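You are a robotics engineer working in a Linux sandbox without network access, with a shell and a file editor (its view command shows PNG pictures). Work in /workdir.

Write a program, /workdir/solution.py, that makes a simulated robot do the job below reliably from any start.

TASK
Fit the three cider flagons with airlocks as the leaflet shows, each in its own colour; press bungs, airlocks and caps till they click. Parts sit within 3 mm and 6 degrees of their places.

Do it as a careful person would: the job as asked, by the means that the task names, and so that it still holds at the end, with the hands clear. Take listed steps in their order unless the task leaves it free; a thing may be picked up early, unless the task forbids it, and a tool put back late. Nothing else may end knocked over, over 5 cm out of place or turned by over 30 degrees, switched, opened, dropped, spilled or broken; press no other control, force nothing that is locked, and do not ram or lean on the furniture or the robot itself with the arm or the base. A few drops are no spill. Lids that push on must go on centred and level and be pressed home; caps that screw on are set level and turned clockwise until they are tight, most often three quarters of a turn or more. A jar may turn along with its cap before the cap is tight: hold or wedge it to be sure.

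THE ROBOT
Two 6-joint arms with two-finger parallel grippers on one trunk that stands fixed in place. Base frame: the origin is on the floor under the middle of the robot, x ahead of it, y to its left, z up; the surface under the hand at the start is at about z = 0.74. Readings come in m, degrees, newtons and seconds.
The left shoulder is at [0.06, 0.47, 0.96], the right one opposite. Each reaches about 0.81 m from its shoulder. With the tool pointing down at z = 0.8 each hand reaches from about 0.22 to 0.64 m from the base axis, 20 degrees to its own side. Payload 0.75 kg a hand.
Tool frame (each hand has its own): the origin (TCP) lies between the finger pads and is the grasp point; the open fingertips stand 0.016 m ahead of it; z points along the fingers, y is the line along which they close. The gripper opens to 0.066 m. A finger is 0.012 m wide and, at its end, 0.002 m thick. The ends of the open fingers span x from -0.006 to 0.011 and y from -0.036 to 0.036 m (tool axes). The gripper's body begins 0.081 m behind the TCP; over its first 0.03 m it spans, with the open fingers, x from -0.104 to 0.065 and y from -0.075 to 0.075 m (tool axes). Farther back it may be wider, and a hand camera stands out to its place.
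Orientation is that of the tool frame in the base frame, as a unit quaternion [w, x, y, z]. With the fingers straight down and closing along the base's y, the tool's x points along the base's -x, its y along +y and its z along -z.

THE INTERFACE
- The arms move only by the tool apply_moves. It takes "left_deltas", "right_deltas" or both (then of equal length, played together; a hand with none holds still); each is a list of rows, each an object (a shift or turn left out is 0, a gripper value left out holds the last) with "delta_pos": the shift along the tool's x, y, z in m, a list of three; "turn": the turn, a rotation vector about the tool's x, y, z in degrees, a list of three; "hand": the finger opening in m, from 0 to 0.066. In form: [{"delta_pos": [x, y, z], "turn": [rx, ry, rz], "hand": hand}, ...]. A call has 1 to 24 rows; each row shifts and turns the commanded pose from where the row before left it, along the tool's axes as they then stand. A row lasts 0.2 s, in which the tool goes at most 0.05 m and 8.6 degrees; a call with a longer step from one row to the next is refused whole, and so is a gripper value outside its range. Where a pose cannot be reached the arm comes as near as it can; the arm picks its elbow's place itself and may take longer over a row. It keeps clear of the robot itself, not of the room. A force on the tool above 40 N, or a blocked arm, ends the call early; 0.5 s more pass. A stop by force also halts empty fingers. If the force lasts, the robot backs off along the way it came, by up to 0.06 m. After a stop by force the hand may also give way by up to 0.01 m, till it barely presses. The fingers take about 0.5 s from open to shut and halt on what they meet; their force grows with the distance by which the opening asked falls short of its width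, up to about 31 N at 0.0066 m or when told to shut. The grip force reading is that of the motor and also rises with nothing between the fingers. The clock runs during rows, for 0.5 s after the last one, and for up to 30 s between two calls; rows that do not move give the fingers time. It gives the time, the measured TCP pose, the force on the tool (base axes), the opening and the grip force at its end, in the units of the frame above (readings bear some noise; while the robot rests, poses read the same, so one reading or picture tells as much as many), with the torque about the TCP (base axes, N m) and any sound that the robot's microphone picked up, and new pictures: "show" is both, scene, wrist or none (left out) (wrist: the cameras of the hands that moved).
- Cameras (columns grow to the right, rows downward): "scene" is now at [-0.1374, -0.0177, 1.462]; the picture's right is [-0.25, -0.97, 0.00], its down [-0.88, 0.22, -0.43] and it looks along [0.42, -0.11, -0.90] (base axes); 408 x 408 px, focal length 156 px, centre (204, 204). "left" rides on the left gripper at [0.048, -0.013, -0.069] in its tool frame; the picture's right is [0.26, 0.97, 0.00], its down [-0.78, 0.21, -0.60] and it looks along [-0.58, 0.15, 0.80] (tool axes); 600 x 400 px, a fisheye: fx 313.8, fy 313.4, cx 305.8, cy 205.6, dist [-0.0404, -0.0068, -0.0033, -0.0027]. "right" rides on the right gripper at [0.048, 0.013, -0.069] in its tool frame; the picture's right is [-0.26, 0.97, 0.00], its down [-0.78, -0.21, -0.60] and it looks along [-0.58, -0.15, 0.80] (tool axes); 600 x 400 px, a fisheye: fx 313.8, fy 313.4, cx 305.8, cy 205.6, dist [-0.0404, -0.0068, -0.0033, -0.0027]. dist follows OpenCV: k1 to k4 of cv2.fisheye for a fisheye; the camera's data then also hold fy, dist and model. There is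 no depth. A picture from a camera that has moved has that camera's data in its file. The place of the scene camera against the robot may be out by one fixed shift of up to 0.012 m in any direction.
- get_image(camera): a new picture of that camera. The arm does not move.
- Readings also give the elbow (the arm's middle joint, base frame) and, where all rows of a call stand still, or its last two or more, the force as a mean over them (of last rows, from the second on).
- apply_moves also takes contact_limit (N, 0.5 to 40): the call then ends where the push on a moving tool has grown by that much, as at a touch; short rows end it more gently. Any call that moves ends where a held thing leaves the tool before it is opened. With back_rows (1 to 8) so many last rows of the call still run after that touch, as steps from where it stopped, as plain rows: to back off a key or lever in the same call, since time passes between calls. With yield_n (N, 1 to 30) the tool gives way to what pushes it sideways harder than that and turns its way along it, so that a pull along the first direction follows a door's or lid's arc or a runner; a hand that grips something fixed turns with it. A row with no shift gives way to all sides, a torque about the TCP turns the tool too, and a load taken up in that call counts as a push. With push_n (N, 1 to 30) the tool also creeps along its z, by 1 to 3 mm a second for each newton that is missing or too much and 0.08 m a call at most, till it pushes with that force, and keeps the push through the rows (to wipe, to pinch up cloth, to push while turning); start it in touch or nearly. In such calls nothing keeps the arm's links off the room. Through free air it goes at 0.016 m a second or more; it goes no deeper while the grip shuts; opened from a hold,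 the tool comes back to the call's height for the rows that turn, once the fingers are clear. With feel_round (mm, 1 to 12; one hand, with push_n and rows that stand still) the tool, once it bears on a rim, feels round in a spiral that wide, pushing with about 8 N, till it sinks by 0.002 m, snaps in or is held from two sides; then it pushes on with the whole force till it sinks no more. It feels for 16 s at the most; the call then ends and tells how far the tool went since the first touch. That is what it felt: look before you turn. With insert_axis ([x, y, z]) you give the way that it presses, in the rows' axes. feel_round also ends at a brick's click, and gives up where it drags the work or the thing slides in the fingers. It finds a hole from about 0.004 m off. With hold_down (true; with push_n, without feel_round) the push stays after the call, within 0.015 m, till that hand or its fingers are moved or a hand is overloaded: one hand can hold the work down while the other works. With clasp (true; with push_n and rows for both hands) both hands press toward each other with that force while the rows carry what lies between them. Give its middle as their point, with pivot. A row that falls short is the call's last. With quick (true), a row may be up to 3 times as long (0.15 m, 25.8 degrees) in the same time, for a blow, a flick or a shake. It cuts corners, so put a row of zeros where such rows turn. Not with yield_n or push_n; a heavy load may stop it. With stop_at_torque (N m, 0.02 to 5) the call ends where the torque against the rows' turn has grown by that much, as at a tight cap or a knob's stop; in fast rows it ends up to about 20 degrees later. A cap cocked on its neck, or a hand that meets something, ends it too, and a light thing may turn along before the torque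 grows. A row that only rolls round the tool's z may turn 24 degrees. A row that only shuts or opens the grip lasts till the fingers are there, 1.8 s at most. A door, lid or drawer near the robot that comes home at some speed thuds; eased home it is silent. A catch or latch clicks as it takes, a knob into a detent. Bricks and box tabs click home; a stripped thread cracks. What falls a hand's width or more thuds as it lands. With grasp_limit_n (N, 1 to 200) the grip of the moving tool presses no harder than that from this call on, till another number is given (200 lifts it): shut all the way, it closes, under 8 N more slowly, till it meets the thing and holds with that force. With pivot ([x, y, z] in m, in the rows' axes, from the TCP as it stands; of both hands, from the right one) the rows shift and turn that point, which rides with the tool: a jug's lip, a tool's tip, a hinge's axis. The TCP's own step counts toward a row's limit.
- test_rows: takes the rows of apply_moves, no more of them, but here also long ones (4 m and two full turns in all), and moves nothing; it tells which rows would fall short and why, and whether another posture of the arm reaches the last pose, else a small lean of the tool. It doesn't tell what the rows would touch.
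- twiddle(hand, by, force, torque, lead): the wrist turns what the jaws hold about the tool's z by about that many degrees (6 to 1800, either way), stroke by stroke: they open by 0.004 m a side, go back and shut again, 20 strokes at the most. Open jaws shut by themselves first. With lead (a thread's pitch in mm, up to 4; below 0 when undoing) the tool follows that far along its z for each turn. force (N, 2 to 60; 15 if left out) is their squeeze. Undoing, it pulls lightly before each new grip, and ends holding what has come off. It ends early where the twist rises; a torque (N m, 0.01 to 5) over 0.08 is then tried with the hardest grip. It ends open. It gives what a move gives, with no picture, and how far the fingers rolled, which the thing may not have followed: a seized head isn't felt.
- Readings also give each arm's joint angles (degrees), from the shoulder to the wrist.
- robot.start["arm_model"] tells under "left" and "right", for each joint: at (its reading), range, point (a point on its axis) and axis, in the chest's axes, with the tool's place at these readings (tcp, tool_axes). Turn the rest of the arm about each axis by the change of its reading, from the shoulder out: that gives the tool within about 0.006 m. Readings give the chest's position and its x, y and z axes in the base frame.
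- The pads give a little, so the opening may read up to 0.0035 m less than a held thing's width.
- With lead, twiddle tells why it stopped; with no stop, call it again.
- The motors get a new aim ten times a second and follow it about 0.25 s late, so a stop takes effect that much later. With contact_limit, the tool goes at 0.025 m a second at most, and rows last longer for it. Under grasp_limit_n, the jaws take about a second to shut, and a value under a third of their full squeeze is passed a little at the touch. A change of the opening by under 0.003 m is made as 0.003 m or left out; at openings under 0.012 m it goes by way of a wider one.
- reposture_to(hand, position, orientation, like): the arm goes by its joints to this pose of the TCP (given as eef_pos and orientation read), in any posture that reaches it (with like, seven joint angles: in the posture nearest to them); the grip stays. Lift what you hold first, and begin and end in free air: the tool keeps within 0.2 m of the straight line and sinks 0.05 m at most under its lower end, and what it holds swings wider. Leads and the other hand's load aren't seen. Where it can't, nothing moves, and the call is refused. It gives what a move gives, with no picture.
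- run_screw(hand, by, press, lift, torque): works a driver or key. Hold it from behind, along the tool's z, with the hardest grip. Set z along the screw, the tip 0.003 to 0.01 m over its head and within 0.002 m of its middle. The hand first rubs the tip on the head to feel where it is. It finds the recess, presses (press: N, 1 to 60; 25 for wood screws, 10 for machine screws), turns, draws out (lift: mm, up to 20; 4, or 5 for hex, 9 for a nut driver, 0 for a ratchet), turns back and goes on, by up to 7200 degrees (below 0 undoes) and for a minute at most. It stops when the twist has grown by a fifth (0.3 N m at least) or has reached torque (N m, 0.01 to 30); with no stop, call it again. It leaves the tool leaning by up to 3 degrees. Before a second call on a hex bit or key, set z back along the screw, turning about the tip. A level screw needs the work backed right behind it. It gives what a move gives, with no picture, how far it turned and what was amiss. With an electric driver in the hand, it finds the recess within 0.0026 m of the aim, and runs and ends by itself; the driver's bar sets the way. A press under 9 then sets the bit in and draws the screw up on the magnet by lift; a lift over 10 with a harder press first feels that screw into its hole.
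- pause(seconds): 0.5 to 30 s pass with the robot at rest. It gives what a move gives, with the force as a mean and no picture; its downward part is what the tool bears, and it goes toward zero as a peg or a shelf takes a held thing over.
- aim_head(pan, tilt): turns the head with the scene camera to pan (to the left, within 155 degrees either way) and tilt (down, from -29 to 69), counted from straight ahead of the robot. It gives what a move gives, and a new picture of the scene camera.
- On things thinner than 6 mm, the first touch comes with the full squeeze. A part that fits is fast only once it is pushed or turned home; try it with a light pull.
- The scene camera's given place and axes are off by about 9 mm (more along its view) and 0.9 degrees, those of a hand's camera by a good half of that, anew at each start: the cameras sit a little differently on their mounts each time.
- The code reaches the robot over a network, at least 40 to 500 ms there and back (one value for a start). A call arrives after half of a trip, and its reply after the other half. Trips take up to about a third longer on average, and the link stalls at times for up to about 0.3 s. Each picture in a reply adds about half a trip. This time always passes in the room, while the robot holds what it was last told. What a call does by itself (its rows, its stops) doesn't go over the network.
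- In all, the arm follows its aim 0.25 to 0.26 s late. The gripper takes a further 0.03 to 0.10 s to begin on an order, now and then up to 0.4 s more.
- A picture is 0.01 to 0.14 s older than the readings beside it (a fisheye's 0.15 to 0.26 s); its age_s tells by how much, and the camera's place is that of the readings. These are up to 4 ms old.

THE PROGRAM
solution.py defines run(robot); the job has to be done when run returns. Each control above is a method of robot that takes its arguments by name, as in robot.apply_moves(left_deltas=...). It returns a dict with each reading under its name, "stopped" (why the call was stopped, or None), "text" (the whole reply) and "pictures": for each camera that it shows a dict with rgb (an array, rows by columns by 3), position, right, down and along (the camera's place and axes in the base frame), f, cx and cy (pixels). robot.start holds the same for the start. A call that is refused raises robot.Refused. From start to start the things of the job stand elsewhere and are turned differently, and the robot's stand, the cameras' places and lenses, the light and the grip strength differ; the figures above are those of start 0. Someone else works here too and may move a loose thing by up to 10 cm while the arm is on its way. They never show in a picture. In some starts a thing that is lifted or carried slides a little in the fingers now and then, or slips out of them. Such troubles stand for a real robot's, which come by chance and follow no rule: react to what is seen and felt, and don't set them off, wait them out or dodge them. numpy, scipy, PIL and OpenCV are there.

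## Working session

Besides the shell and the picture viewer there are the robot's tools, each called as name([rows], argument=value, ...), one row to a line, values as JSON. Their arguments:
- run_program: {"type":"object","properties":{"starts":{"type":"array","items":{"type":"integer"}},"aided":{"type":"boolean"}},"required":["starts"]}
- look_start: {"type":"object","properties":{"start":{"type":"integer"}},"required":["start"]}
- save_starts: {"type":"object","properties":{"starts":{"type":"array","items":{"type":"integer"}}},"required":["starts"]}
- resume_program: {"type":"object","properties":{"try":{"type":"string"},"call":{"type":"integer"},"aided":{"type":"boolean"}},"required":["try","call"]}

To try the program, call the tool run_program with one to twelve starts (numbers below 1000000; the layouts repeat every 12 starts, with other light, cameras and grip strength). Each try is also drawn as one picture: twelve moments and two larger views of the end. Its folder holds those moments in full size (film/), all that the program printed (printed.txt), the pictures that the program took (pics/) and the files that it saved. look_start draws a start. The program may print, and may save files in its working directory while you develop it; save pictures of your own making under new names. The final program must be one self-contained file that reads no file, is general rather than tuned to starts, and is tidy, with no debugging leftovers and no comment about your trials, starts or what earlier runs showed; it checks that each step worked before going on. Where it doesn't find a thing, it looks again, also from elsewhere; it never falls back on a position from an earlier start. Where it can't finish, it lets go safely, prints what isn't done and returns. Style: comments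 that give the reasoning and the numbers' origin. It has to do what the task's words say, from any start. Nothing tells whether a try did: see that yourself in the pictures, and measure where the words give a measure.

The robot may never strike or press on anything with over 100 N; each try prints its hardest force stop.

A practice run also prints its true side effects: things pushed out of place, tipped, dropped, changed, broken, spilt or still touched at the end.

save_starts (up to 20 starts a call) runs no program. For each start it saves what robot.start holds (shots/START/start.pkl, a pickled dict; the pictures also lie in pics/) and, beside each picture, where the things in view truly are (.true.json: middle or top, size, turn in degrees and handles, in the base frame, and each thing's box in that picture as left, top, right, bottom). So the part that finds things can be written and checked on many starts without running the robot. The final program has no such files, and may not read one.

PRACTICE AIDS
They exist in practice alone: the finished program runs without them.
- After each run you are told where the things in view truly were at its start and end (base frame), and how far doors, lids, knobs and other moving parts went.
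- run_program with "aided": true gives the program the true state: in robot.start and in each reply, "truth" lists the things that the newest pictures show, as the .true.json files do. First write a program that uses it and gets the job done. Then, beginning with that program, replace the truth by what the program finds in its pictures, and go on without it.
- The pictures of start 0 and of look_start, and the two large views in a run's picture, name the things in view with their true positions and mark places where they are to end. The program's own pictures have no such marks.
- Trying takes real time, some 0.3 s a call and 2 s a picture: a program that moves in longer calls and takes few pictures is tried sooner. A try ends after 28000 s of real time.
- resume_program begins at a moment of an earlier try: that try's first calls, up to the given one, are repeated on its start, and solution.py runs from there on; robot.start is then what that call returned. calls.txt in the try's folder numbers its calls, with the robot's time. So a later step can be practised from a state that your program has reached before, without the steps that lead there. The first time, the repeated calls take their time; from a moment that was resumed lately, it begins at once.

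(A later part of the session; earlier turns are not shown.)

```bash
cd /workdir; cat src/50_plan.py
```

```text
# ---------------------------------------------------------------- planning
# Per kind, in the leaflet's order (mm): its middle above the mouth when home, how far above home it
# first meets what it goes onto, how far above home it is let go, and its grips. A grip is a place on
# the part's axis, how far the fingertips reach past it (short of the table and of what the part goes
# onto) and the width there. Only the first grip will do for fitting; the others are for fetching.
Kind = namedtuple('Kind', 'seat meets release grips')
KINDS = {name: Kind(*(np.array(value) * MM for value in row)) for name, row in {
    'ring': (-22, 28, 4, [(2, 3.5, 56)]),
    'bung': (-1, 14, 4, [(6.5, 4, 36)]),
    'airlock': (29, 18, 2, [(16, 8, 34), (26, 6, 34), (-25, 5, 9.4)]),
    'bell': (52, 34, 8, [(14, 5, 22)]),
    'cap': (68, 8, 1, [(2, 6, 41)])}.items()}
STEPS = list(KINDS)
# What has to click is pressed from above, as it slides in the fingers first: the height of its top
# over its middle, and the fingers' opening, which for a bung straddles the hole.
PRESS = {'bung': (13 * MM, 20 * MM), 'airlock': (31 * MM, 0.0), 'cap': (11.5 * MM, 14 * MM)}
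TIP, PAD = 18 * MM, 2.5 * MM            # where the fingertips bear along z, and the pads' middle along x
TIGHT, ROOMY = 1 * MM, 25 * MM          # clearance for a slow, watched move and for a fast one
ROLLS, BETAS = np.arange(-180, 180, 7.5), np.arange(-180, 180, 5.0)
END, BOARD = 0.169, 0.012               # the carrier's end boards: their place along the row, their thickness

# A hold is the TCP and the tool's axes in the part's own frame, with the width between the pads.
Hold = namedtuple('Hold', 'tcp R span')
# A stance is where a hand is to stand, and the way from there into free air.
Stance = namedtuple('Stance', 'arm tcp R hold way cost')
Leg = namedtuple('Leg', 'take site give cost')
# What stands on the table is made of blocks: a rectangle of half sides a and b, grown by a radius,
# up to a top. With a slope, a shrinks with the height.
Block = namedtuple('Block', 'xy yaw a b radius top slope', defaults=(0.0,))


def holds_for(grips):
    """Holds across the part's axis, with the fingers at every angle to that axis."""
    return [Hold(station * UP - R @ [PAD, 0, TIP - overlap], R, span)
            for station, overlap, span in grips for R in attitude(0, BETAS)]


def opening(span):
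    return min(1.15 * span + 7 * MM, 0.066)


def box_skin(*ranges):
    axes = [np.linspace(low, high, int((high - low) / 20 + 1.7)) for low, high in ranges]
    return [[*p, 3] for p in itertools.product(*axes) if any(c in r for c, r in zip(p, ranges))]


# The hand as balls (x, y, z, radius), measured in pictures taken by the other hand: the fingers'
# rail, the fisheye camera, the bracket on the other side, and the wrist.
BODY = np.array(box_skin((-50, 30), (-78, 78), (-110, -73)) + box_skin((35, 65), (-30, 30), (-97, -70))
                + box_skin((-120, -50), (-45, 45), (-140, -81)) + [[0, 0, z, 53] for z in (-135, -165, -200)]) * MM


def hand_balls(width, kind=None, hold=None):
    """The hand, with its fingers and the part between them as balls of no radius."""
    points = []
    for z in np.array([18, 14, 9, 3, -5, -15, -25, -35, -45, -55, -65]) * MM:
        x0, x1, y0, y1 = (np.interp(-z, -FINGER[:, 0], FINGER[:, i]) for i in range(1, 5))
        points += [[x, side * (width / 2 + y), z] for side in (-1, 1)
                   for x, y in ((x0, y0), (x1, y0), (x0, y1), (x1, y1), ((x0 + x1) / 2, y1))]
    if kind:
        rim = corners_of(kind)[ConvexHull(corners_of(kind)).vertices]
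        skin = np.concatenate([r * heading(np.arange(0, 360, 30)) + z * UP for r, z in rim])
        points += list((skin - hold.tcp) @ hold.R)
    return np.r_[np.c_[points, np.zeros(len(points))], BODY]


def beside(block, x, y, z=TABLE):
    """The level distance from a block's side, below zero within it."""
    u, v = np.abs(spin(2, -block.yaw)[:2, :2] @ [x - block.xy[0], y - block.xy[1]])
    u, v = u - block.a + block.slope * (z - TABLE), v - block.b
    return np.hypot(u.clip(0), v.clip(0)) + np.maximum(u, v).clip(None, 0) - block.radius


def room(arm, q, balls, blocks):
    """Clearance, up to 2 * ROOMY, of the hand and forearm at each row of joint angles. The table's
    height is known best, and fingers have to come close to it: their first millimetres count fourfold."""
    least = np.full(len(q), -np.inf)
    able = np.flatnonzero(((q >= LOW) & (q <= HIGH)).all(1))
    if len(able):
        elbow, wrist, tcp, R = arm.frame(q[able])
        forearm = wrist[:, None] + np.linspace(0.1, 1, 7)[:, None] * (elbow - wrist)[:, None]
        points = np.concatenate([tcp[:, None] + balls[:, :3] @ np.swapaxes(R, 1, 2), forearm], 1)
        radius = np.r_[balls[:, 3], [0.04] * 7]
        gap = np.minimum(points[..., 2] - TABLE - radius, 2 * ROOMY)
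        gap = np.where(radius > 0, gap, np.maximum(gap, np.minimum(4 * gap, 0.015)))
        # The bracket can swing into the forearm, which is 0.035 m in radius.
        bracket, line = points[:, np.flatnonzero(balls[:, 0] < -0.11)] - wrist[:, None], unit(elbow - wrist)[:, None]
        folded = norm(bracket - (bracket * line).sum(2).clip(0)[..., None] * line).min(1) < 0.045
        live = np.flatnonzero(~folded & (gap.min(1) > -0.01))
        x, y, z = np.moveaxis(points[live], 2, 0).reshape(3, -1)
        near, radius = gap[live].ravel(), np.tile(radius, len(live))
        for block in blocks:
            size = np.hypot(block.a, block.b) + block.radius + 4 * ROOMY
            i = np.flatnonzero(z - radius < block.top + 2 * ROOMY)
            i = i[(np.abs(x[i] - block.xy[0]) < size) & (np.abs(y[i] - block.xy[1]) < size)]
            if len(i):
                aside, above = beside(block, x[i], y[i], z[i]), z[i] - block.top
                away = np.hypot(aside.clip(0), above.clip(0)) + np.maximum(aside, above).clip(None, 0)
                near[i] = np.minimum(near[i], away - radius[i])
        least[able[live]] = near.reshape(-1, points.shape[1]).min(1)
    return least


def strain(q):
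    """The cost of a posture: a stretched elbow, a straight wrist and near stops leave no way to correct."""
    stops = np.minimum(HIGH - q, q - LOW)
    cost = 2 * ramp(q[..., 2], 45, 22) ** 2 + 3 * ramp(q[..., 4], 45, 15) ** 2 + (q[..., 5] / 300) ** 2
    cost = cost + 2 * (ramp(stops / [1, 0.5, 1, 1.5, 1, 1.5], 15, 0) ** 2).sum(-1)
    return np.where((q[..., 4] > 15) & (stops > [2, 1.5, 2, 6, 2, 6]).all(-1), cost, np.inf)


def squeeze(gap):
    return np.where(gap >= TIGHT, 11 * ramp(gap, 16 * MM, TIGHT) ** 2, np.inf)


class Site:
    """A pose of a part, with the cost of every way to have it in a hand there: by arm, hold and roll
    about the part's axis. rise is how far the hand has to come straight down; bias is a cost per hold."""

    def __init__(self, arms, kind, holds, pos, axis, blocks, rise=0.0, bias=0.0):
        self.arms, self.kind, self.holds, self.pos, self.axis = arms, kind, holds, pos, axis
        self.blocks, self.rise, self.ways = blocks, rise, {}
        turned, (tcp, R, spans) = frame_of(axis) @ spin(2, ROLLS), (np.array(column) for column in zip(*holds))
        self.R, self.tcp = turned @ R[:, None], pos + np.einsum('rij,hj->hri', turned, tcp)
        down, slant = -self.R[..., 2, 2], np.abs(self.R[..., 2, 1])
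        self.cost = np.repeat([np.where((down > -0.3) & (slant < 0.8), 5 * slant ** 2, np.inf) + np.c_[bias]], len(arms), 0)
        for (arm, cost), span in itertools.product(zip(arms, self.cost), np.unique(spans)):
            i = np.nonzero(np.isfinite(cost) & (spans == span)[:, None])
            q = arm.solve(self.tcp[i], self.R[i])
            effort = np.maximum(strain(q), strain(arm.solve(self.tcp[i] + rise * UP, self.R[i])))
            able = np.isfinite(effort)
            effort[able] += squeeze(room(arm, q[able], hand_balls(opening(span)), blocks))
            cost[i] += effort

    def stance(self, a, h):
        """The best stance for this arm and hold, or None if its way out made it dearer than it seemed."""
        r = self.cost[a, h].argmin()
        arm, tcp, R, hold = self.arms[a], self.tcp[h, r], self.R[h, r], self.holds[h]
        if (a, h, r) not in self.ways:
            self.ways[a, h, r], extra = way_out(arm, tcp, R, hand_balls(opening(hold.span), self.kind, hold), self.blocks, self.rise)
            self.cost[a, h, r] += extra
            if extra > 0.3:
                return None
        return Stance(arm, tcp, R, hold, self.ways[a, h, r], self.cost[a, h, r])

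    def best(self):
        while np.isfinite(self.cost).any():
            stance = self.stance(*np.unravel_index(self.cost.argmin(), self.cost.shape)[:2])
            if stance:
                return stance
        return None


def way_out(arm, tcp, R, balls, blocks, rise):
    """Shifts of the TCP, a centimetre apart, that lead into free air with the hand's axes kept: first
    straight up by rise, or else between the fingers' planes, then wherever there is most room.
    Also gives what it costs that the way is tighter than its start."""
    way = [z * UP for z in np.linspace(0, rise, int(np.ceil(rise / 0.01)) + 1)]
    ways = unit(np.array(list(itertools.product((-1, -0.4, 0, 0.4, 1), (-1, -0.4, 0, 0.4, 1), (0.6,)))))
    between = -spin(1, np.arange(-90, 91, 15.0))[..., 2] @ R.T
    liked = unit(0.3 * UP - R[:, 2])
    first = least = max(room(arm, arm.solve(tcp + max(rise, 4 * MM) * UP, R)[None], balls, blocks)[0], 0)
    while len(way) < 32:
        moves = ways if rise or len(way) > 2 else between[between[:, 2] > 0.4]
        q = arm.solve(tcp + way[-1] + 0.01 * moves, R)
        gap = np.where(q[:, 4] > 12, room(arm, q, balls, blocks), -np.inf)
        if not (gap >= min(TIGHT, first - MM)).any():
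            break
        best = np.argmax(np.minimum(gap, ROOMY) + 0.008 * moves @ liked + 0.003 * moves[:, 2])
        way.append(way[-1] + 0.01 * moves[best])
        least = min(least, gap[best])
        if gap[best] >= ROOMY and norm(way[-1]) > max(rise + 0.025, 0.055):
            return np.array(way), float(squeeze(max(least, TIGHT)) - squeeze(max(first, TIGHT)))
    return None, np.inf


def first_leg(sites, direct=True):
    """The first leg of the cheapest chain of moves from sites[0] to sites[1], by way of at most two
    of the other sites. Each move costs 2 on top of its two stances."""
    table = np.array([s.cost.min(2).ravel() for s in sites])
    while True:
        moves = np.array([2 + (row + table).min(1) for row in table])
        moves[1] = np.inf
        moves[0, 1] = moves[0, 1] if direct else np.inf
        np.fill_diagonal(moves, 0)
        moves[:, 0] = np.inf
        totals = moves[0][:, None] + moves + moves[:, 1]
        if not np.isfinite(totals.min()):
            return None
        chain = list(dict.fromkeys([0, *np.unravel_index(totals.argmin(), totals.shape), 1]))
        stances = [sites[i].stance(*np.unravel_index((table[u] + table[v]).argmin(), sites[0].cost.shape[:2]))
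                   for u, v in zip(chain, chain[1:]) for i in (u, v)]
        if all(stances):
            return Leg(stances[0], sites[chain[1]], stances[1], totals.min())
        table[chain] = [sites[i].cost.min(2).ravel() for i in chain]


def route(arm, start, goal, balls, blocks):
    """A joint path in free air: straight if that is clear, else by postures above its two ends."""
    ends = room(arm, np.array([start, goal]), balls, blocks)

    def above(q):
        tcp, R = arm.pose(q)
        inward = unit((arm.shoulder - tcp) * [1, 1, 0])
        lifted = [arm.solve(tcp + up * UP + back * inward, R) for up in (0.05, 0.11, 0.2) for back in (0, 0.06, 0.14)]
        return [q] + [v for v in lifted if np.isfinite(strain(v))] + [np.r_[q[0], -15, 70, q[3], min(q[4], 80), q[5]]]

    def clear(a, b):
        if (id(a), id(b)) not in known:
            q = np.linspace(a, b, int(np.abs(b - a).max() / 1.5) + 2)
            tcp = arm.pose(q)[0]
            # Near an end that is itself tight, the room has only to grow from there.
            need = np.minimum.reduce([np.full(len(q), ROOMY)] + [
                gap - 2 * MM + 0.2 * norm(tcp - arm.pose(end)[0]) for gap, end in zip(ends.clip(-0.01), (start, goal))])
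            known[id(a), id(b)] = (room(arm, q, balls, blocks) >= need).all()
        return known[id(a), id(b)]

    known, middle = {}, np.r_[(start[0] + goal[0]) / 2, -15, 70, 0, 60, (start[5] + goal[5]) / 2]
    paths = [[start, u, *via, v, goal] for u, v, via in itertools.product(above(start), above(goal), ([], [middle]))]
    paths.sort(key=lambda p: (np.abs(np.diff(p, axis=0)) * [2, 2, 2, 1, 1, 1]).max(1).sum())
    for path in paths:
        if all(a is b or clear(a, b) for a, b in zip(path, path[1:])):
            return [b for a, b in zip(path, path[1:]) if a is not b]
    return None


class Part:
    """pos is None while it isn't known where the part is; flagon is the one that it has gone onto."""

    def __init__(self, kind, colour):
        self.kind, self.colour, self.name = kind, colour, colour + ' ' + kind
        self.pos, self.last, self.axis, self.flagon, self.clicked, self.home = None, None, UP, None, False, False

    def put(self, pos, axis):
        """On the table, a part is at one of its rests."""
        if pos[2] < TABLE + 0.05:
            tilt = min(RESTS[self.kind], key=lambda t: abs(t - angle(axis, UP)))
            axis = spin(2, bearing(axis) * (tilt % 180 != 0)) @ spin(1, tilt) @ UP
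            pos = np.r_[pos[:2], TABLE + underside(self.kind, axis)]
        self.pos, self.axis = pos, axis

    def lose(self):
        self.last, self.pos, self.flagon = self.pos, None, None

    def body(self):
        return pieces_of(self.kind, self.colour), self.pos, frame_of(self.axis)

    def block(self):
        radius, half = corners_of(self.kind).max(0)
        top = self.pos[2] + underside(self.kind, -self.axis)
        if abs(self.axis[2]) > 0.95:
            return Block(self.pos, 0, 0, 0, radius, top)
        return Block(self.pos, bearing(self.axis), half - radius / 3, radius * 2 / 3, radius / 3, top)


class World:
    """What is where. The flagons are numbered along the row's y, from the robot's right."""

    def __init__(self, arms):
        self.arms, self.row, self.axes, self.colours, self.bare, self.kept = arms, None, np.eye(3), None, None, []
        self.fixtures = [Block(arm.shoulder, 0, 0, 0, 0.09, 0.98) for arm in arms]
        self.parts = [Part(kind, 'white' if kind == 'bell' else colour) for kind in STEPS for colour in COLOURS]

    def mouth(self, k):
        return self.row + (k - 1) * PITCH * self.axes[:, 1]

    def seat(self, k, kind):
        return self.mouth(k) + KINDS[kind].seat * UP

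    def loose(self, but=None):
        return [p for p in self.parts if p.pos is not None and p.flagon is None and p is not but]

    def set_row(self, mouth, yaw, k=1):
        self.axes = spin(2, yaw)
        self.row = np.r_[mouth[:2], MOUTH] - (k - 1) * PITCH * self.axes[:, 1]

    def body(self, k=1, but=None):
        """The three flagons, with what has gone onto them, as one rigid body about mouth k."""
        pieces = [Piece(SOLIDS['flagon'], 'brown', np.array([0, (i - k) * PITCH, 0])) for i in range(3)]
        for p in self.parts:
            if p.flagon is not None and p is not but:
                pieces += pieces_of(p.kind, p.colour, np.array([0, (p.flagon - k) * PITCH, KINDS[p.kind].seat]))
        return pieces, self.mouth(k), self.axes

    def carrier(self):
        return Block(self.row, bearing(self.axes[:, 0]), 0.058, END + BOARD / 2, 0, TABLE + 0.038)

    def blocks(self, but=None, target=None, upto=None, ends=(-1, 1)):
        """All that is in the way. upto counts that step as done on all flagons. The tower that is the
        target is taken lower, since the fingers are meant to come close to its top."""
        blocks = self.fixtures + [p.block() for p in self.loose(but)] + [self.carrier()]
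        blocks += [blocks[-1]._replace(xy=self.row + end * END * self.axes[:, 1], b=BOARD / 2, top=TABLE + 0.06) for end in ends]
        for k in range(3):
            kinds = {p.kind for p in self.parts if p.flagon == k and p is not but}
            kinds |= set(STEPS[:STEPS.index(upto) + (k != target)] if upto else [])
            tower = [(0.018, 0.0)] + [corners_of(kind).max(0) + [0, KINDS[kind].seat] for kind in kinds]
            tower = [(r, top - 0.03 * (k == target)) for r, top in tower] + [(0.045, -0.055), (0.04, -0.044), (0.03, -0.035)]
            blocks += [Block(self.mouth(k), 0, 0, 0, r, MOUTH + top) for r, top in tower]
        return blocks

    def pick_site(self, part, upto=None):
        """Taking a part up, from the table or from a flagon on which it has come to sit wrongly."""
        holds = holds_for(KINDS[part.kind].grips)
        under = next((k for k in range(3) if norm((part.pos - self.mouth(k))[:2]) < 0.03), None)
        return Site(self.arms, part.kind, holds, part.pos, part.axis, self.blocks(part, under, upto),
                    0.0 if under is None else KINDS[part.kind].meets + 0.01, 1.0 * (np.arange(len(holds)) >= len(BETAS)))

    def press_site(self, part):
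        """Standing on a part's top with the fingertips, on their lower edge where the hand leans."""
        top, width = PRESS[part.kind]
        leans = np.array([-40, -30, -20, -10, 10, 15, 20, 25, 30, 40, 50])
        holds = [Hold(top * UP - attitude(0, lean) @ [FINGER[0, 1 + (lean > 0)], 0, TIP], attitude(0, lean), width) for lean in leans]
        return Site(self.arms, None, holds, self.seat(part.flagon, part.kind), UP, self.blocks(target=part.flagon),
                    0.01, ((leans - 12) / 22) ** 2)

    def seat_site(self, part, k, holds, arms, upto=None):
        """Going onto a flagon. The camera sees both the part and its goal best with the fingers about
        10 degrees from the axis, or with them across the axis and the camera on top."""
        size = KINDS[part.kind]
        beta = [np.degrees(np.arctan2(-h.R[2, 0], -h.R[2, 2])) for h in holds]
        bias = np.interp(beta, (-110, -90, -65, -45, -25, -5, 10, 25, 45, 60, 90), (3, 0.6, 0.6, 1.5, 3, 0.5, 0, 0.3, 2, 6, 12))
        bias[[(h.tcp + h.R[:, 2] * TIP)[2] < size.grips[0, 0] - 0.018 for h in holds]] = np.inf
        return Site(arms, part.kind, holds, self.seat(k, part.kind) + size.release * UP, UP, self.blocks(part, k, upto),
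                    size.meets - size.release + 12 * MM, bias)

    def rest_sites(self, part, holds, arms, near, upto=None):
        """Free places on the table to put the part down on: some that both arms reach, some near one."""
        xy = np.stack(np.mgrid[0.24:0.62:0.01, -0.7:0.7:0.01], -1).reshape(-1, 2)
        blocks = self.blocks(part, upto=upto)
        gap = np.minimum.reduce([beside(b, *xy.T) - 0.15 * (b.top - TABLE) for b in blocks + self.kept]) - norm(corners_of(part.kind)).max()
        reach = np.array([norm(xy - arm.shoulder[:2]) for arm in self.arms])
        merit = np.where((gap > 0.008) & self.bare(xy) & (reach.min(0) > 0.27),
                         gap.clip(None, 0.04) - 0.1 * norm(xy - near[:2]), -np.inf)
        upset = part.kind != 'airlock' and part.axis[2] < -0.5
        axes = list(heading(np.arange(0, 360, 30))) if part.kind == 'airlock' or upset else []
        axes += [UP] * (part.kind != 'airlock')
        sites = []
        for far in [reach.max(0), *reach] * (1 if len(axes) > 1 else 3):
            i = np.argmax(merit - 0.4 * (far - 0.5).clip(0))
            if np.isfinite(merit[i]):
                sites += [Site(arms, part.kind, holds, np.r_[xy[i], TABLE + underside(part.kind, axis)], axis, blocks) for axis in axes]
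            merit[norm(xy - xy[i]) < 0.05] = -np.inf
        return sites

    def plan(self, part, k, early=False):
        """The next leg of a part's way onto flagon k. early asks for a leg to a place on the table
        from which it can be fitted when its turn has come."""
        sites, upto = [self.pick_site(part)], part.kind if early else None
        sites.append(self.seat_site(part, k, sites[0].holds, self.arms, upto))
        leg = None if early else first_leg(sites)
        if (leg is None or leg.cost > 7) and sites[0].best():
            leg = first_leg(sites + self.rest_sites(part, sites[0].holds, self.arms, self.mouth(k), upto), not early)
        return leg

    def vantages(self, point):
        """Arms and postures that have this point 0.24 m away, in the part of the picture above the fingers."""
        for arm in sorted(self.arms, key=lambda a: norm(a.shoulder - point)):
            for twist in (0, 70, -70):
                R = attitude(bearing(point - arm.shoulder) + twist, [0, 10, -15, 20, 30, 40])
                q = arm.solve(point - R @ (arm.lens + 0.24 * heading(105)[[0, 2, 1]]), R)
                good = (strain(q) < 4) & (room(arm, q, hand_balls(0.066), self.blocks()) > ROOMY)
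                if good.any():
                    yield arm, q[good.argmax()]

    def trouble(self, part, upto=None):
        """The cost of the easiest way to take a part up."""
        stance = self.pick_site(part, upto).best()
        return stance.cost if stance else 40.0

    def swung(self, end, pull):
        """The world with one end of the carrier swung toward the robot, about its other end."""
        world, pivot = copy.copy(self), self.row - end * END * self.axes[:, 1]
        turn = spin(2, np.degrees(end * pull / (2 * END)))
        world.row, world.axes = pivot + turn @ (self.row - pivot), turn @ self.axes
        return world

    def handle(self, end, pull):
        """The stance for pinching that end's board which holds good all through the swing."""
        holds = holds_for([(x, 5 * MM, BOARD + 6 * MM) for x in (-0.042, -0.025, 0.025, 0.042)])
        before, after = (Site(self.arms, None, holds, w.mouth(1) * [1, 1, 0] + end * END * w.axes[:, 1] + (TABLE + 0.052) * UP,
                              w.axes[:, 0], w.blocks(ends=[-end])) for w in (self, self.swung(end, pull)))
        before.cost = np.maximum(before.cost, after.cost) + np.where(np.abs(before.R[..., 2, 1]) > 0.3, np.inf, 0)
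        return before.best()

    def swept(self, worlds):
        """The loose parts that the carrier would touch in any of these worlds."""
        return [p for p in self.loose() if min(beside(w.carrier(), *(p.pos + s * p.axis * corners_of(p.kind)[:, 1].max())[:2, None])[0]
                                               for w in worlds for s in (-1, 1)) < corners_of(p.kind)[:, 0].max() + 6 * MM
                and (p.pos - self.row) @ self.axes[:, 0] < 0]

    def swings_for(self, stuck):
        """Swings of the carrier's ends that give the hand room at parts behind it, and the parts that
        have to be cleared away first. A swing costs 4 with its undoing, a part to clear 3."""
        best = (sum(map(self.trouble, stuck)), [], [])
        for pulls in sorted(itertools.product((0, 0.045, 0.07, 0.095), repeat=2), key=sum)[1:]:
            swings, worlds = [(end, pull) for end, pull in zip((-1, 1), pulls) if pull], [self]
            for swing in swings:
                worlds.append(worlds[-1].swung(*swing))
            clear = self.swept(worlds[1:])
            for world in worlds[1:]:
                world.parts = [p for p in self.parts if p not in clear]
            cost = 4 * len(swings) + 3 * len(clear) + 15 * sum(pulls)
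            if cost < best[0]:
                cost += sum(worlds[-1].trouble(p) for p in stuck)
                if cost < best[0] and all(w.swung(end, -pull).handle(end, pull) for w, (end, pull) in zip(worlds[1:], swings)):
                    best = (cost, swings, clear)
        return best[1:]
```

```bash
cd /workdir; cat src/40_find.py; cat dev/hook.py; cat dev/lib.py
```

```text
# ---------------------------------------------------------------- finding things
# The tilts of its axis (degrees from upright) at which a part can rest; the first is the usual one.
RESTS = {'ring': (0, 90), 'bung': (0, 180, 90, 60), 'airlock': (90, 180), 'bell': (0, 180, 90), 'cap': (0, 180, 90)}
Sighting = namedtuple('Sighting', 'kind colour pos axis score view')


def corners_of(kind):
    return np.concatenate([p.solid.corners for p in pieces_of(kind, None)])


def underside(kind, axis):
    """How far a part reaches below its middle."""
    return (corners_of(kind) @ [norm(axis[:2]), -axis[2]]).max()


def whiteness(view):
    """How much brighter than the table round it each colourless pixel is, from 0 to 1."""
    light = cv2.resize(view.light, None, fx=0.25, fy=0.25, interpolation=cv2.INTER_AREA)
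    grey = np.float32((cv2.resize(view.tint, light.shape[::-1]) < 0.3) & (light > 0.5 * np.median(light[:35])))
    size = int(np.clip(0.1 * view.f[0] / 4 / (view.eye[2] - TABLE), 15, 61)) | 1
    filler = cv2.GaussianBlur(light * grey, (0, 0), size / 3) / (cv2.GaussianBlur(grey, (0, 0), size / 3) + 1e-6)
    table = cv2.medianBlur(np.uint8(255 * np.where(grey > 0, light, filler)), size)
    table = cv2.resize(np.float32(table) / 255, view.light.shape[::-1])
    return ramp(view.light / (table + 0.02), 1.05, 1.17) * ramp(view.tint, 0.3, 0.2)


class Patch:
    """The piece of a picture round one blob, against which guesses at what it is are scored."""

    def __init__(self, view, colour, blob, share, others):
        self.view, self.colour, self.others = view, colour, others
        rows, columns = np.nonzero(blob)
        self.middle = np.array([columns.mean(), rows.mean()])
        half = 0.05 * view.f[0] / norm(view.on_level(self.middle, TABLE + 0.015) - view.eye)
        uv = self.middle + np.stack(np.meshgrid(*[np.linspace(-half, half, 44)] * 2), -1)
        near = cv2.dilate(np.uint8(blob), np.ones((5, 5)))
        shade = view.sample(share * near * np.minimum(view.light / np.percentile(view.light[blob], 75), 1), uv)
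        rays = view.rays(uv).reshape(-1, 3)
        ends = view.on_level(uv, TABLE + 0.03).reshape(-1, 3)
        free = view.shows(ends, 1)
        for body in others:
            free &= view.depths(*body, rays).min(0) > norm(ends - view.eye)
        self.uv, self.rays, self.shade = uv.reshape(-1, 2)[free], rays[free], shade.ravel()[free]

    def drawn(self, pieces, pos, R):
        """The body's shade by light from above, with its hollows dark; NaN behind clear plastic."""
        solid, eye, rays = pieces[0].solid, (self.view.eye - pos) @ R, self.rays @ R
        far, face = solid.cast(eye, rays)
        hit = np.isfinite(far)
        out, up = solid.normals[face].T
        rise = out * (unit((eye + rays * np.where(hit, far, 0)[:, None])[:, :2]) @ R[2, :2]) + up * R[2, 2]
        hollow = (out < -0.5) | ((up < -0.5) & (solid.corners[face, 1] > 5 * MM))
        shade = hit * np.where(hollow, 0.45, 0.7 + 0.3 * rise)
        for piece in pieces[1:]:
            shade[piece.solid.cast(eye, rays)[0] < far] = np.nan
        return shade

    def likeness(self, shade):
        return np.nansum(np.minimum(shade, self.shade)) / (np.nansum(np.maximum(shade, self.shade)) + 1e-6)

    def guess(self, kind, axis):
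        """The part at rest with this axis, shifted till it covers the blob."""
        pieces, R, z = pieces_of(kind, self.colour), frame_of(axis), TABLE + underside(kind, axis)
        aim = self.middle
        for _ in range(2):
            shade = np.nan_to_num(self.drawn(pieces, self.view.on_level(aim, z), R))
            if shade.sum() > 0 and self.shade.sum() > 0:
                aim = aim + self.shade @ self.uv / self.shade.sum() - shade @ self.uv / shade.sum()
        pos = self.view.on_level(aim, z)
        return self.likeness(self.drawn(pieces, pos, R)), kind, pos, R

    def identify(self, kinds, any_rest, slack):
        """The best reading of the blob. slack is how far out the camera's place may be, in mm."""
        best = Sighting(None, None, None, None, 0.0, self.view)
        for kind in kinds:
            for tilt in RESTS[kind][:None if any_rest else 1]:
                lying = tilt % 180 != 0
                guesses = [self.guess(kind, spin(2, yaw) @ spin(1, tilt) @ UP) for yaw in range(0, 360, 30 if lying else 360)]
                for like, _, pos, R in sorted(guesses, key=lambda g: -g[0])[:2]:
                    if like > 0.25:
                        pieces = pieces_of(kind, self.colour)
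                        prior = doubt([10 + slack, 10 + slack, slack], [slack / 2, slack / 2, 15 if lying else 1])
                        reach = 2 + 0.005 * self.view.f[0] / norm(pos - self.view.eye)
                        found = fit(self.view, pieces, pos, R, prior, (reach, reach * 0.7, 3, 2), self.others)
                        score = self.likeness(self.drawn(pieces, found.pos, found.R)) * (0.5 + found.quality / 2)
                        if found.count > 15 and score > best.score:
                            best = Sighting(kind, self.colour, found.pos, found.R[:, 2], score, self.view)
        return best


def scan(view, wanted, where, others=(), any_rest=False, slack=2.0):
    """Sightings of parts on the table. wanted maps each colour to the kinds that are looked for;
    where tells for a place on the table whether to look there."""
    found = []
    for colour, kinds in wanted.items():
        share = whiteness(view) if colour == 'white' else view.paint[colour]
        mask = cv2.morphologyEx(np.uint8(share > 0.5), cv2.MORPH_OPEN, np.ones((3, 3)))
        count, labels, boxes, middles = cv2.connectedComponentsWithStats(mask)
        for i in range(1, count):
            pos = view.on_level(middles[i], TABLE + 0.015)
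            area = boxes[i, cv2.CC_STAT_AREA] * (norm(pos - view.eye) / view.f[0] / MM) ** 2
            if 150 < area < 3200 and norm(pos - view.eye) < 0.65 and view.inside(middles[i]) and where(pos):
                found.append(Patch(view, colour, labels == i, share, others).identify(kinds, any_rest, slack))
    return [s for s in found if s.score > 0.45]


def clusters(sightings):
    """Sightings grouped by what and where they are, the best borne out first."""
    groups = []
    for s in sorted(sightings, key=lambda s: -s.score):
        group = next((g for g in groups if g[0][:2] == s[:2] and norm(g[0].pos - s.pos) < 0.02), None)
        groups.append([s]) if group is None else group.append(s)
    return sorted(groups, key=lambda g: -sum((s.score - 0.4) ** 2 for s in g))


class Bearings:
    """Self-calibration. The joints' zeros and the arms' stands are chosen so that all pictures agree
    on where each landmark is, and put it at its known height. Lengths of the residuals are in units
    of what is left unexplained: about 1 mm and 0.2 degrees across the view, 2 % along it."""
    SPREAD = np.r_[np.radians([1, 1, 1, 3, 3, 3]), [8 * MM] * 3, [0.005] * 3]

    def __init__(self, arms):
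        self.arms, self.marks, self.seen = arms, {}, []

    def add(self, view, name, pos, z):
        self.marks.setdefault(name, np.r_[pos[:2], z])
        self.seen.append((view.arm, view.q, name, (pos - view.eye) @ view.axes))

    def solve(self, scales=(2,), anchor=0.01):
        names, arms = list(self.marks), self.arms
        marks = np.array([self.marks[n] for n in names])
        owner, index = (np.array(c) for c in zip(*[(arms.index(s[0]), names.index(s[2])) for s in self.seen]))
        joints, seen = np.array([s[1] for s in self.seen]), np.array([s[3] for s in self.seen])
        ray, far = unit(seen), norm(seen)[:, None]

        def residuals(errors, marks):
            r = np.zeros(seen.shape)
            for k, arm in enumerate(arms):
                arm.error = errors[k]
                tcp, R = arm.pose(joints[owner == k])
                r[owner == k] = (np.einsum('ni,nij->nj', marks[index[owner == k]] - tcp, R) - arm.lens) @ arm.lens_axes
            along = ((r - seen) * ray).sum(1)[:, None] * ray
            return (r - seen - along) / (MM + 0.0035 * far) + along / (MM + 0.02 * far)

        errors, home = np.array([a.error for a in arms]), marks.copy()
        trust = np.r_[np.tile(self.SPREAD, 2), np.full(2 * len(names), anchor)] ** -2
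        for scale in scales:
            r = residuals(errors, marks)
            J = np.zeros((len(r), 3, len(trust)))
            for i, e in enumerate(np.eye(12)):
                J[np.arange(len(r)), :, 12 * owner + i] = (residuals(errors + 1e-6 * e, marks) - r) / 1e-6
            for i, e in enumerate(np.eye(3)[:2]):
                J[np.arange(len(r)), :, 24 + 2 * index + i] = (residuals(errors, marks + 1e-6 * e) - r) / 1e-6
            J, w = J.reshape(r.size, -1), np.repeat(1 / (1 + (norm(r) / scale) ** 2), 3)
            state = np.r_[errors.ravel(), (marks - home)[:, :2].ravel()]
            step = -np.linalg.solve(J.T @ (J * w[:, None]) + np.diag(trust), J.T @ (w * r.ravel()) + trust * state)
            errors = errors + step[:24].reshape(2, 12)
            marks[:, :2] += step[24:].reshape(-1, 2)
        self.marks = dict(zip(names, marks))
        return np.median(norm(residuals(errors, marks)))


class Grid:
    """Cells on the table, as far as the arms can reach."""

    def __init__(self, cell):
        self.cell, self.corner = cell, np.array([0.0, -1.05])
        self.xy = self.corner + np.stack(np.mgrid[0:1.1:cell, 0:2.1:cell], -1)

    def index(self, points):
        i = np.clip(np.rint((points[..., :2] - self.corner) / self.cell).astype(int), 0, np.array(self.xy.shape[:2]) - 1)
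        return i[..., 0], i[..., 1]

    def gather(self, views, z, image):
        """The mean, over the views that show it, of each cell's value at height z in image(view)."""
        points = np.dstack([self.xy, np.full(self.xy.shape[:2], z)])
        total, count = 0.0, 0.0
        for view in views:
            uv = view.project(points)
            coarse = np.stack(np.meshgrid(*[np.arange(0.0, n, 4) for n in view.light.shape[::-1]]), -1)
            open_ = np.float32(view.shows(view.eye + 0.3 * view.rays(coarse), 1))
            weight = (view.sample(open_, uv / 4) > 0.99) * view.inside(uv) * ramp(norm(points - view.eye), 0.7, 0.45)
            total, count = total + weight * view.sample(np.float32(image(view)), uv), count + weight
        return np.float32(total / (count + 0.3))

    def match(self, image, pattern, size, yaws):
        """The place and yaw at which pattern(x, y) fits the image best, and its score."""
        offsets = np.stack(np.mgrid[-size:size + 1e-6:self.cell, -size:size + 1e-6:self.cell], -1)
        best = (-np.inf,)
        for yaw in yaws:
            kernel = pattern(*np.moveaxis(offsets @ spin(2, yaw)[:2, :2], -1, 0)) * 1.0
            kernel = np.where(kernel > 0, kernel / kernel[kernel > 0].sum(), kernel / max(-kernel[kernel < 0].sum(), 1))
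            score = cv2.filter2D(image, -1, np.float32(kernel), borderType=cv2.BORDER_CONSTANT)
            i = np.unravel_index(score.argmax(), score.shape)
            best = max(best, (float(score[i]), tuple(self.xy[i]), yaw))
        return np.array(best[1]), best[2], best[0]


def find_mouths(views, grid):
    """The middle mouth and the row's yaw: three dark discs in brown rims, a pitch apart."""
    def dark_in_brown(view):
        level = np.log(view.light + 0.02)
        return cv2.GaussianBlur(view.paint['brown'], (0, 0), 3) * ramp(cv2.GaussianBlur(level, (0, 0), 10) - level, 0.1, 0.6)

    def pattern(x, y):
        r = np.hypot(x, np.abs(np.abs(y) - PITCH / 2) - PITCH / 2)
        return (r < 0.01) * 1.0 - ((r > 0.015) & (r < 0.022))
    return grid.match(grid.gather(views, MOUTH, dark_in_brown), pattern, 0.14, range(-90, 90, 3))


def find_stand(views, grid, carrier):
    """The wooden airlock stand, 0.19 by 0.06 m, with table round it."""
    wood = grid.gather(views, TABLE + 0.026, lambda v: v.paint['brown'])
    wood[carrier] = 0.3

    def pattern(x, y):
        out = np.maximum(np.abs(x) - 0.03, np.abs(y) - 0.095)
        return (out < 0) * 1.0 - ((out > 0.008) & (out < 0.03))
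    return grid.match(wood, pattern, 0.14, range(-90, 90, 3))


def find_table(views, grid):
    """The bare table's cells, and the foot of the leaflet: a straight edge, 0.42 m long, behind
    which the ground looks warmer than the table without being wood."""
    def warmth(view):
        warm = (view.rgb[..., 0] - view.rgb[..., 2]) / (view.light + 0.05)
        return warm - np.median(warm[:150][(view.light[:150] > 0.2) & (view.tint[:150] < 0.25)])
    paper = grid.gather(views, TABLE, lambda v: ramp(warmth(v), 0.03, 0.08) * ramp(v.tint, 0.3, 0.22))
    bare = grid.gather(views, TABLE, lambda v: ramp(warmth(v), 0.08, 0.03) * ramp(v.tint, 0.35, 0.28))

    def pattern(x, y):
        return np.sign(x) * ((np.abs(x) < 0.04) & (np.abs(y) < 0.21))
    return bare, grid.match(paper, pattern, 0.22, range(-40, 41, 2))


def read_stripes(views, mouths):
    """Each flagon's colour, from the stripe round its label, 0.07 m above the table."""
    normals, votes = heading(np.arange(0, 360, 10)), np.zeros((3, 3))
    for view, k, z in itertools.product(views, range(3), (0.066, 0.07, 0.074)):
        points = np.r_[mouths[k][:2], TABLE + z] + 0.044 * normals
        seen = view.shows(points) & ((unit(view.eye - points) * normals).sum(1) > 0.3)
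        votes[k] += [view.sample(view.paint[c], view.project(points)[None])[0] @ seen for c in COLOURS]
    order = max(itertools.permutations(range(3)), key=lambda order: votes[range(3), order].sum())
    return [COLOURS[i] for i in order]


# ---- development hooks (not part of the final program)
import pickle, time, traceback, builtins
np.set_printoptions(precision=1, suppress=True, linewidth=220)
_LOG = open('log.txt', 'w'); _D = dict(looks=[], fits=[], calls=[]); _N = [0]; _T0 = time.time(); _J = []
def say(*a): builtins.print(_N[0], *a, file=_LOG, flush=True)
def print(*a): say('PRINT', *a)
_call = Link.call
def call(self, name, **k):
    r = _call(self, name, **k); _N[0] += 1
    _D['calls'].append({x: v for x, v in r.items() if x not in ('pictures', 'truth', 'text') and 'chest' not in x})
    if r.get('heard') or r['stopped'] or 'out of reach' in r['text']: say('  !!', r.get('heard'), str(r['stopped'])[:90], 'REACH' * ('out of reach' in r['text']))
    return r
Link.call = call
_look = Arm.look
def look(self):
    v = _look(self); v.n = len(_D['looks']); v.truth = self.link.state.get('truth', [])
    _D['looks'].append(dict(call=_N[0], arm=self.name, q=v.q, width=v.width, truth=v.truth, cam={k: x for k, x in self.link.state['pictures'][self.name].items() if k != 'rgb'})); return v
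Arm.look = look
def _true(v, name, near):
    kind = name.split()[-1]
    ts = [t for t in v.truth if t['name'].endswith(kind) and (kind == 'bell' or t['name'].startswith(name.split()[0]))]
    return min(ts, key=lambda t: norm(np.array(t['centre']) - near)) if ts else None
_measure = measure
def measure(view, body, prior, others=()):
    f = _measure(view, body, prior, others); nm = lambda p: [k for k, s in SOLIDS.items() if s is p.solid][0]
    pk = lambda b: ([(nm(p), p.paint, p.at) for p in b[0]], b[1], b[2]); who = __import__('sys')._getframe(1).f_code.co_name
    _D['fits'].append(dict(n=view.n, who=who, body=pk(body), prior=prior, others=[pk(b) for b in others], fit=tuple(f)))
    if who != '<genexpr>':
        name = str(body[0][0].paint) + ' ' + nm(body[0][0]); t = _true(view, 'flagon carrier' if 'flagon' in name else name, f.pos); e = ''
        if t:
            c = np.array(t['centre'])
            if 'flagon' in name: c = np.r_[c[:2], MOUTH] + spin(2, t['yaw'] + 90) @ -body[0][1].at
            e = 'est-true %s ttilt %s' % ((f.pos - c) * 1000, t['tilt'])
        say('     v%d' % view.n, who, name, 'q %.2f n %d' % (f.quality, f.count), 'moved', (f.pos - body[1]) * 1000, '%.1f°' % angle(f.R[:, 2], body[2][:, 2]), e)
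    return f
def _desc(s): return '%s lean %.0f roll %.0f cost %.1f q %s' % (s.arm.name, np.degrees(np.arctan2(-s.R[2, 0], -s.R[2, 2])), np.degrees(np.arcsin(s.R[2, 1])), s.cost, s.arm.solve(s.tcp, s.R).round().astype(int))
def _wrap(cls, name, text):
    fn = getattr(cls, name)
    def w(self, *a, **k):
        say(name, text(self, *a, **k), 'clock', (self.link.state['clock'])); return fn(self, *a, **k)
    setattr(cls, name, w)
_wrap(Job, 'take', lambda j, p, s: '%s %s' % (p.name, p.pos * 1000)); _wrap(Job, 'arrive', lambda j, s, w=None: _desc(s))
_wrap(Job, 'insert', lambda j, k: k); _wrap(Job, 'press_home', lambda j, p: p.name); _wrap(Job, 'swing', lambda j, *a: a)
_wrap(Job, 'put_down', lambda j, s=None: s and s.pos * 1000); _wrap(Job, 'prepare', lambda j, k: k); _wrap(Job, 'find_row', lambda j: '')
_go = Arm.go
def go(self, p, R):
    m = _go(self, p, R); say('       go z %.1f' % (np.reshape(p, (-1, 3))[-1, 2] * 1000), 'miss', m * 1000, 'F', self.force); return m
Arm.go = go
_push = Arm.push
def push(self, f): _push(self, f); say('       push', self.pose()[0] * 1000, 'F', self.force)
Arm.push = push
_grip = Arm.grip
def grip(self, w, limit=200):
    r = _grip(self, w, limit)
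    if w == 0: say('       grip %.1f' % (r * 1000), self.read('grasp_force'))
    return r
Arm.grip = grip
_init = Job.__init__
def init(self, robot): _init(self, robot); _J.append(self)
Job.__init__ = init
_survey = Job.survey
def survey(self):
    _survey(self); w = self.world
    say('row', w.row * 1000, bearing(w.axes[:, 0]), w.colours, [(b.xy[:2] * 1000, b.yaw) for b in w.fixtures[2:]], [np.degrees(a.error[:6]) for a in self.arms], [a.lens * 1000 for a in self.arms])
Job.survey = survey
_run = run
def run(robot):
    try: _run(robot)
    except Exception: say(traceback.format_exc()); builtins.print('CRASH')
    finally:
        _D['cal'] = {a.name: (a.error, a.lens, a.lens_axes) for a in _J[0].arms}; say('real time', time.time() - _T0); pickle.dump(_D, open('d.pkl', 'wb'))
import glob,pickle,sys,time,os
os.environ.setdefault('OPENBLAS_NUM_THREADS','1')
for _f in sorted(glob.glob('/workdir/src/*.py')): exec(compile(open(_f).read(),_f,'exec'),globals())
np.set_printoptions(precision=2,suppress=True,linewidth=190)
cv2.setNumThreads(1)
def sheet(ims,cols,out='/workdir/v/a.png'):
    ims=list(ims)
    while len(ims)%cols: ims.append(ims[0]*0)
    cv2.imwrite(out,np.vstack([np.hstack(ims[i:i+cols]) for i in range(0,len(ims),cols)]))
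class FakeLink:
    def __init__(s,state): s.state=state
def dataset(s):
    D,T=pickle.load(open(f'/workdir/dev/d{s}.pkl','rb'))
    L=FakeLink(dict(D[0]['r'],pictures={d['h']:d['pic'] for d in D[:2]})); arms={h:Arm(L,h) for h in('right','left')}; V=[]
    for d in D:
        L.state=d['r']; v=View(arms[d['h']],d['pic']); v.i=d['i']; V.append(v)
    return arms,V,T
def parts(T):
    for t in T:
        k=t['name'].split()[-1]
        if k in SOLIDS and 'carrier' not in t['name']:
            yield k,t['name'].split()[0].replace('float','white'),np.array(t['centre'])-[0,0,0 if k in('ring','bung','airlock') else -.0005],(UP if k!='airlock' else -heading(t['yaw']))
def bgr(v,g=1): return (np.clip(v.rgb,0,1)[...,::-1]**g*255).astype(np.uint8).copy()
def crop(v,pieces,pos,R,size=.04,px=360,others=(),text='',at=None):
    at=pos if at is None else at
    u=v.project(at); w=size/norm(at-v.eye)*314; s=px/2/w
    im=cv2.warpAffine(bgr(v,.8),np.array([[s,0,px/2-s*u[0]],[0,s,px/2-s*u[1]]]),(px,px),flags=cv2.INTER_CUBIC)
    if pieces:
        P,uv,ac,ow,bd=v.outline(pieces,pos,R,others)
        if len(P):
            off=v.edges(uv,ac,2,np.where(bd,np.array([str(p.paint) for p in pieces])[ow],''))
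            for q,o,b in zip(uv,off,bd): cv2.circle(im,tuple((((q-u)*s+px/2)*16).astype(int).tolist()),14,((0,255,255) if b else (255,255,0)) if abs(o)<1 else (255,0,0),-1,cv2.LINE_AA,4)
    cv2.putText(im,text,(3,14),0,.45,(255,255,255),1,cv2.LINE_AA); return im
def calibrated(s):
    arms,V,T=dataset(s); cal,th,A,B=pickle.load(open(f'/workdir/dev/cal{s}.pkl','rb'))
    for h,a in arms.items(): a.error,a.lens,a.lens_axes=cal[h]
    for v in V: v.place()
    fro=lambda p:np.r_[spin(2,-th)[:2,:2]@(np.array(p[:2])-B)+A,p[2:]]
    T=[dict(t,centre=fro(t['centre']),yaw=t['yaw']-th) for t in T]
    S=[v for a in arms.values() for v in [v for v in V if v.arm is a and v.i>0][:7]]
    return arms,V,S,T
```

```bash
cd /workdir; for s in 0 8; do echo == $s; grep -E "PRINT|Trace|real" runs/021_start$s/log.txt; done; ls runs/021_start0
```

```text
== 0
79 PRINT fitting the green ring: the green ring sits wrongly
102 PRINT fitting the green ring: the green ring did not go in
116 PRINT fitting the green ring: the green ring did not go in
131 PRINT fitting the green ring: the green ring did not go in
158 PRINT fitting the purple ring: the purple ring has been moved
193 PRINT fitting the purple ring: the purple ring sits wrongly
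283 PRINT fitting the green bung: the green bung did not go in
425 PRINT fitting the green airlock: the green airlock is not where it was
434 PRINT fitting the green airlock: the green airlock is not where it was
443 PRINT fitting the green airlock: the green airlock is not where it was
452 PRINT fitting the green airlock: the green airlock is not where it was
461 PRINT fitting the green airlock: the green airlock is not where it was
507 PRINT fitting the green airlock: the green airlock did not go in
602 PRINT fitting the purple airlock: the purple airlock did not go in
619 PRINT fitting the purple airlock: the purple airlock did not go in
653 PRINT fitting the red airlock: the red airlock is not where it was
662 PRINT fitting the red airlock: the red airlock is not where it was
671 PRINT fitting the red airlock: the red airlock is not where it was
680 PRINT fitting the red airlock: the red airlock is not where it was
856 PRINT fitting the green cap: the green cap did not go in
955 PRINT all three airlocks are fitted
955 real time 1000.1669051647186
== 8
139 PRINT fitting the red ring: the red ring has turned in the fingers
190 PRINT fitting the green bung: the green bung did not go in
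203 PRINT fitting the green bung: the green bung did not go in
216 PRINT fitting the green bung: the green bung did not go in
229 PRINT fitting the green bung: the green bung did not go in
267 PRINT fitting the green bung: the green bung did not go in
282 PRINT fitting the green bung: the green bung did not go in
297 PRINT fitting the green bung: the green bung did not go in
310 PRINT fitting the green bung: the green bung did not go in
335 PRINT fitting the green bung: the green bung has turned in the fingers
461 PRINT fitting the green airlock: the green airlock is not where it was
469 PRINT fitting the green airlock: the green airlock is not where it was
476 PRINT fitting the green airlock: the green airlock is not where it was
484 PRINT fitting the green airlock: the green airlock is not where it was
491 PRINT fitting the green airlock: the green airlock is not where it was
499 PRINT fitting the green airlock: the green airlock is not where it was
506 PRINT fitting the green airlock: the green airlock is not where it was
512 PRINT fitting the green airlock: the green airlock is not where it was
520 PRINT fitting the green airlock: the green airlock is not where it was
529 PRINT fitting the green airlock: the green airlock is not where it was
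538 PRINT fitting the green airlock: the green airlock is not where it was
545 PRINT fitting the green airlock: the green airlock is not where it was
553 PRINT fitting the green airlock: the green airlock is not where it was
655 PRINT fitting the red airlock: the red airlock is not where it was
664 PRINT fitting the red airlock: the red airlock is not where it was
673 PRINT fitting the red airlock: the red airlock is not where it was
682 PRINT fitting the red airlock: the red airlock is not where it was
691 PRINT fitting the red airlock: the red airlock is not where it was
724 PRINT fitting the red airlock: the red airlock did not go in
734 PRINT fitting the red airlock: the red airlock has turned in the fingers
750 PRINT fitting the red airlock: the red airlock did not go in
1008 PRINT all three airlocks are fitted
1008 real time 1043.5355279445648
calls.txt
d.pkl
film
film.png
log.txt
pics
printed.txt
solution.py
```

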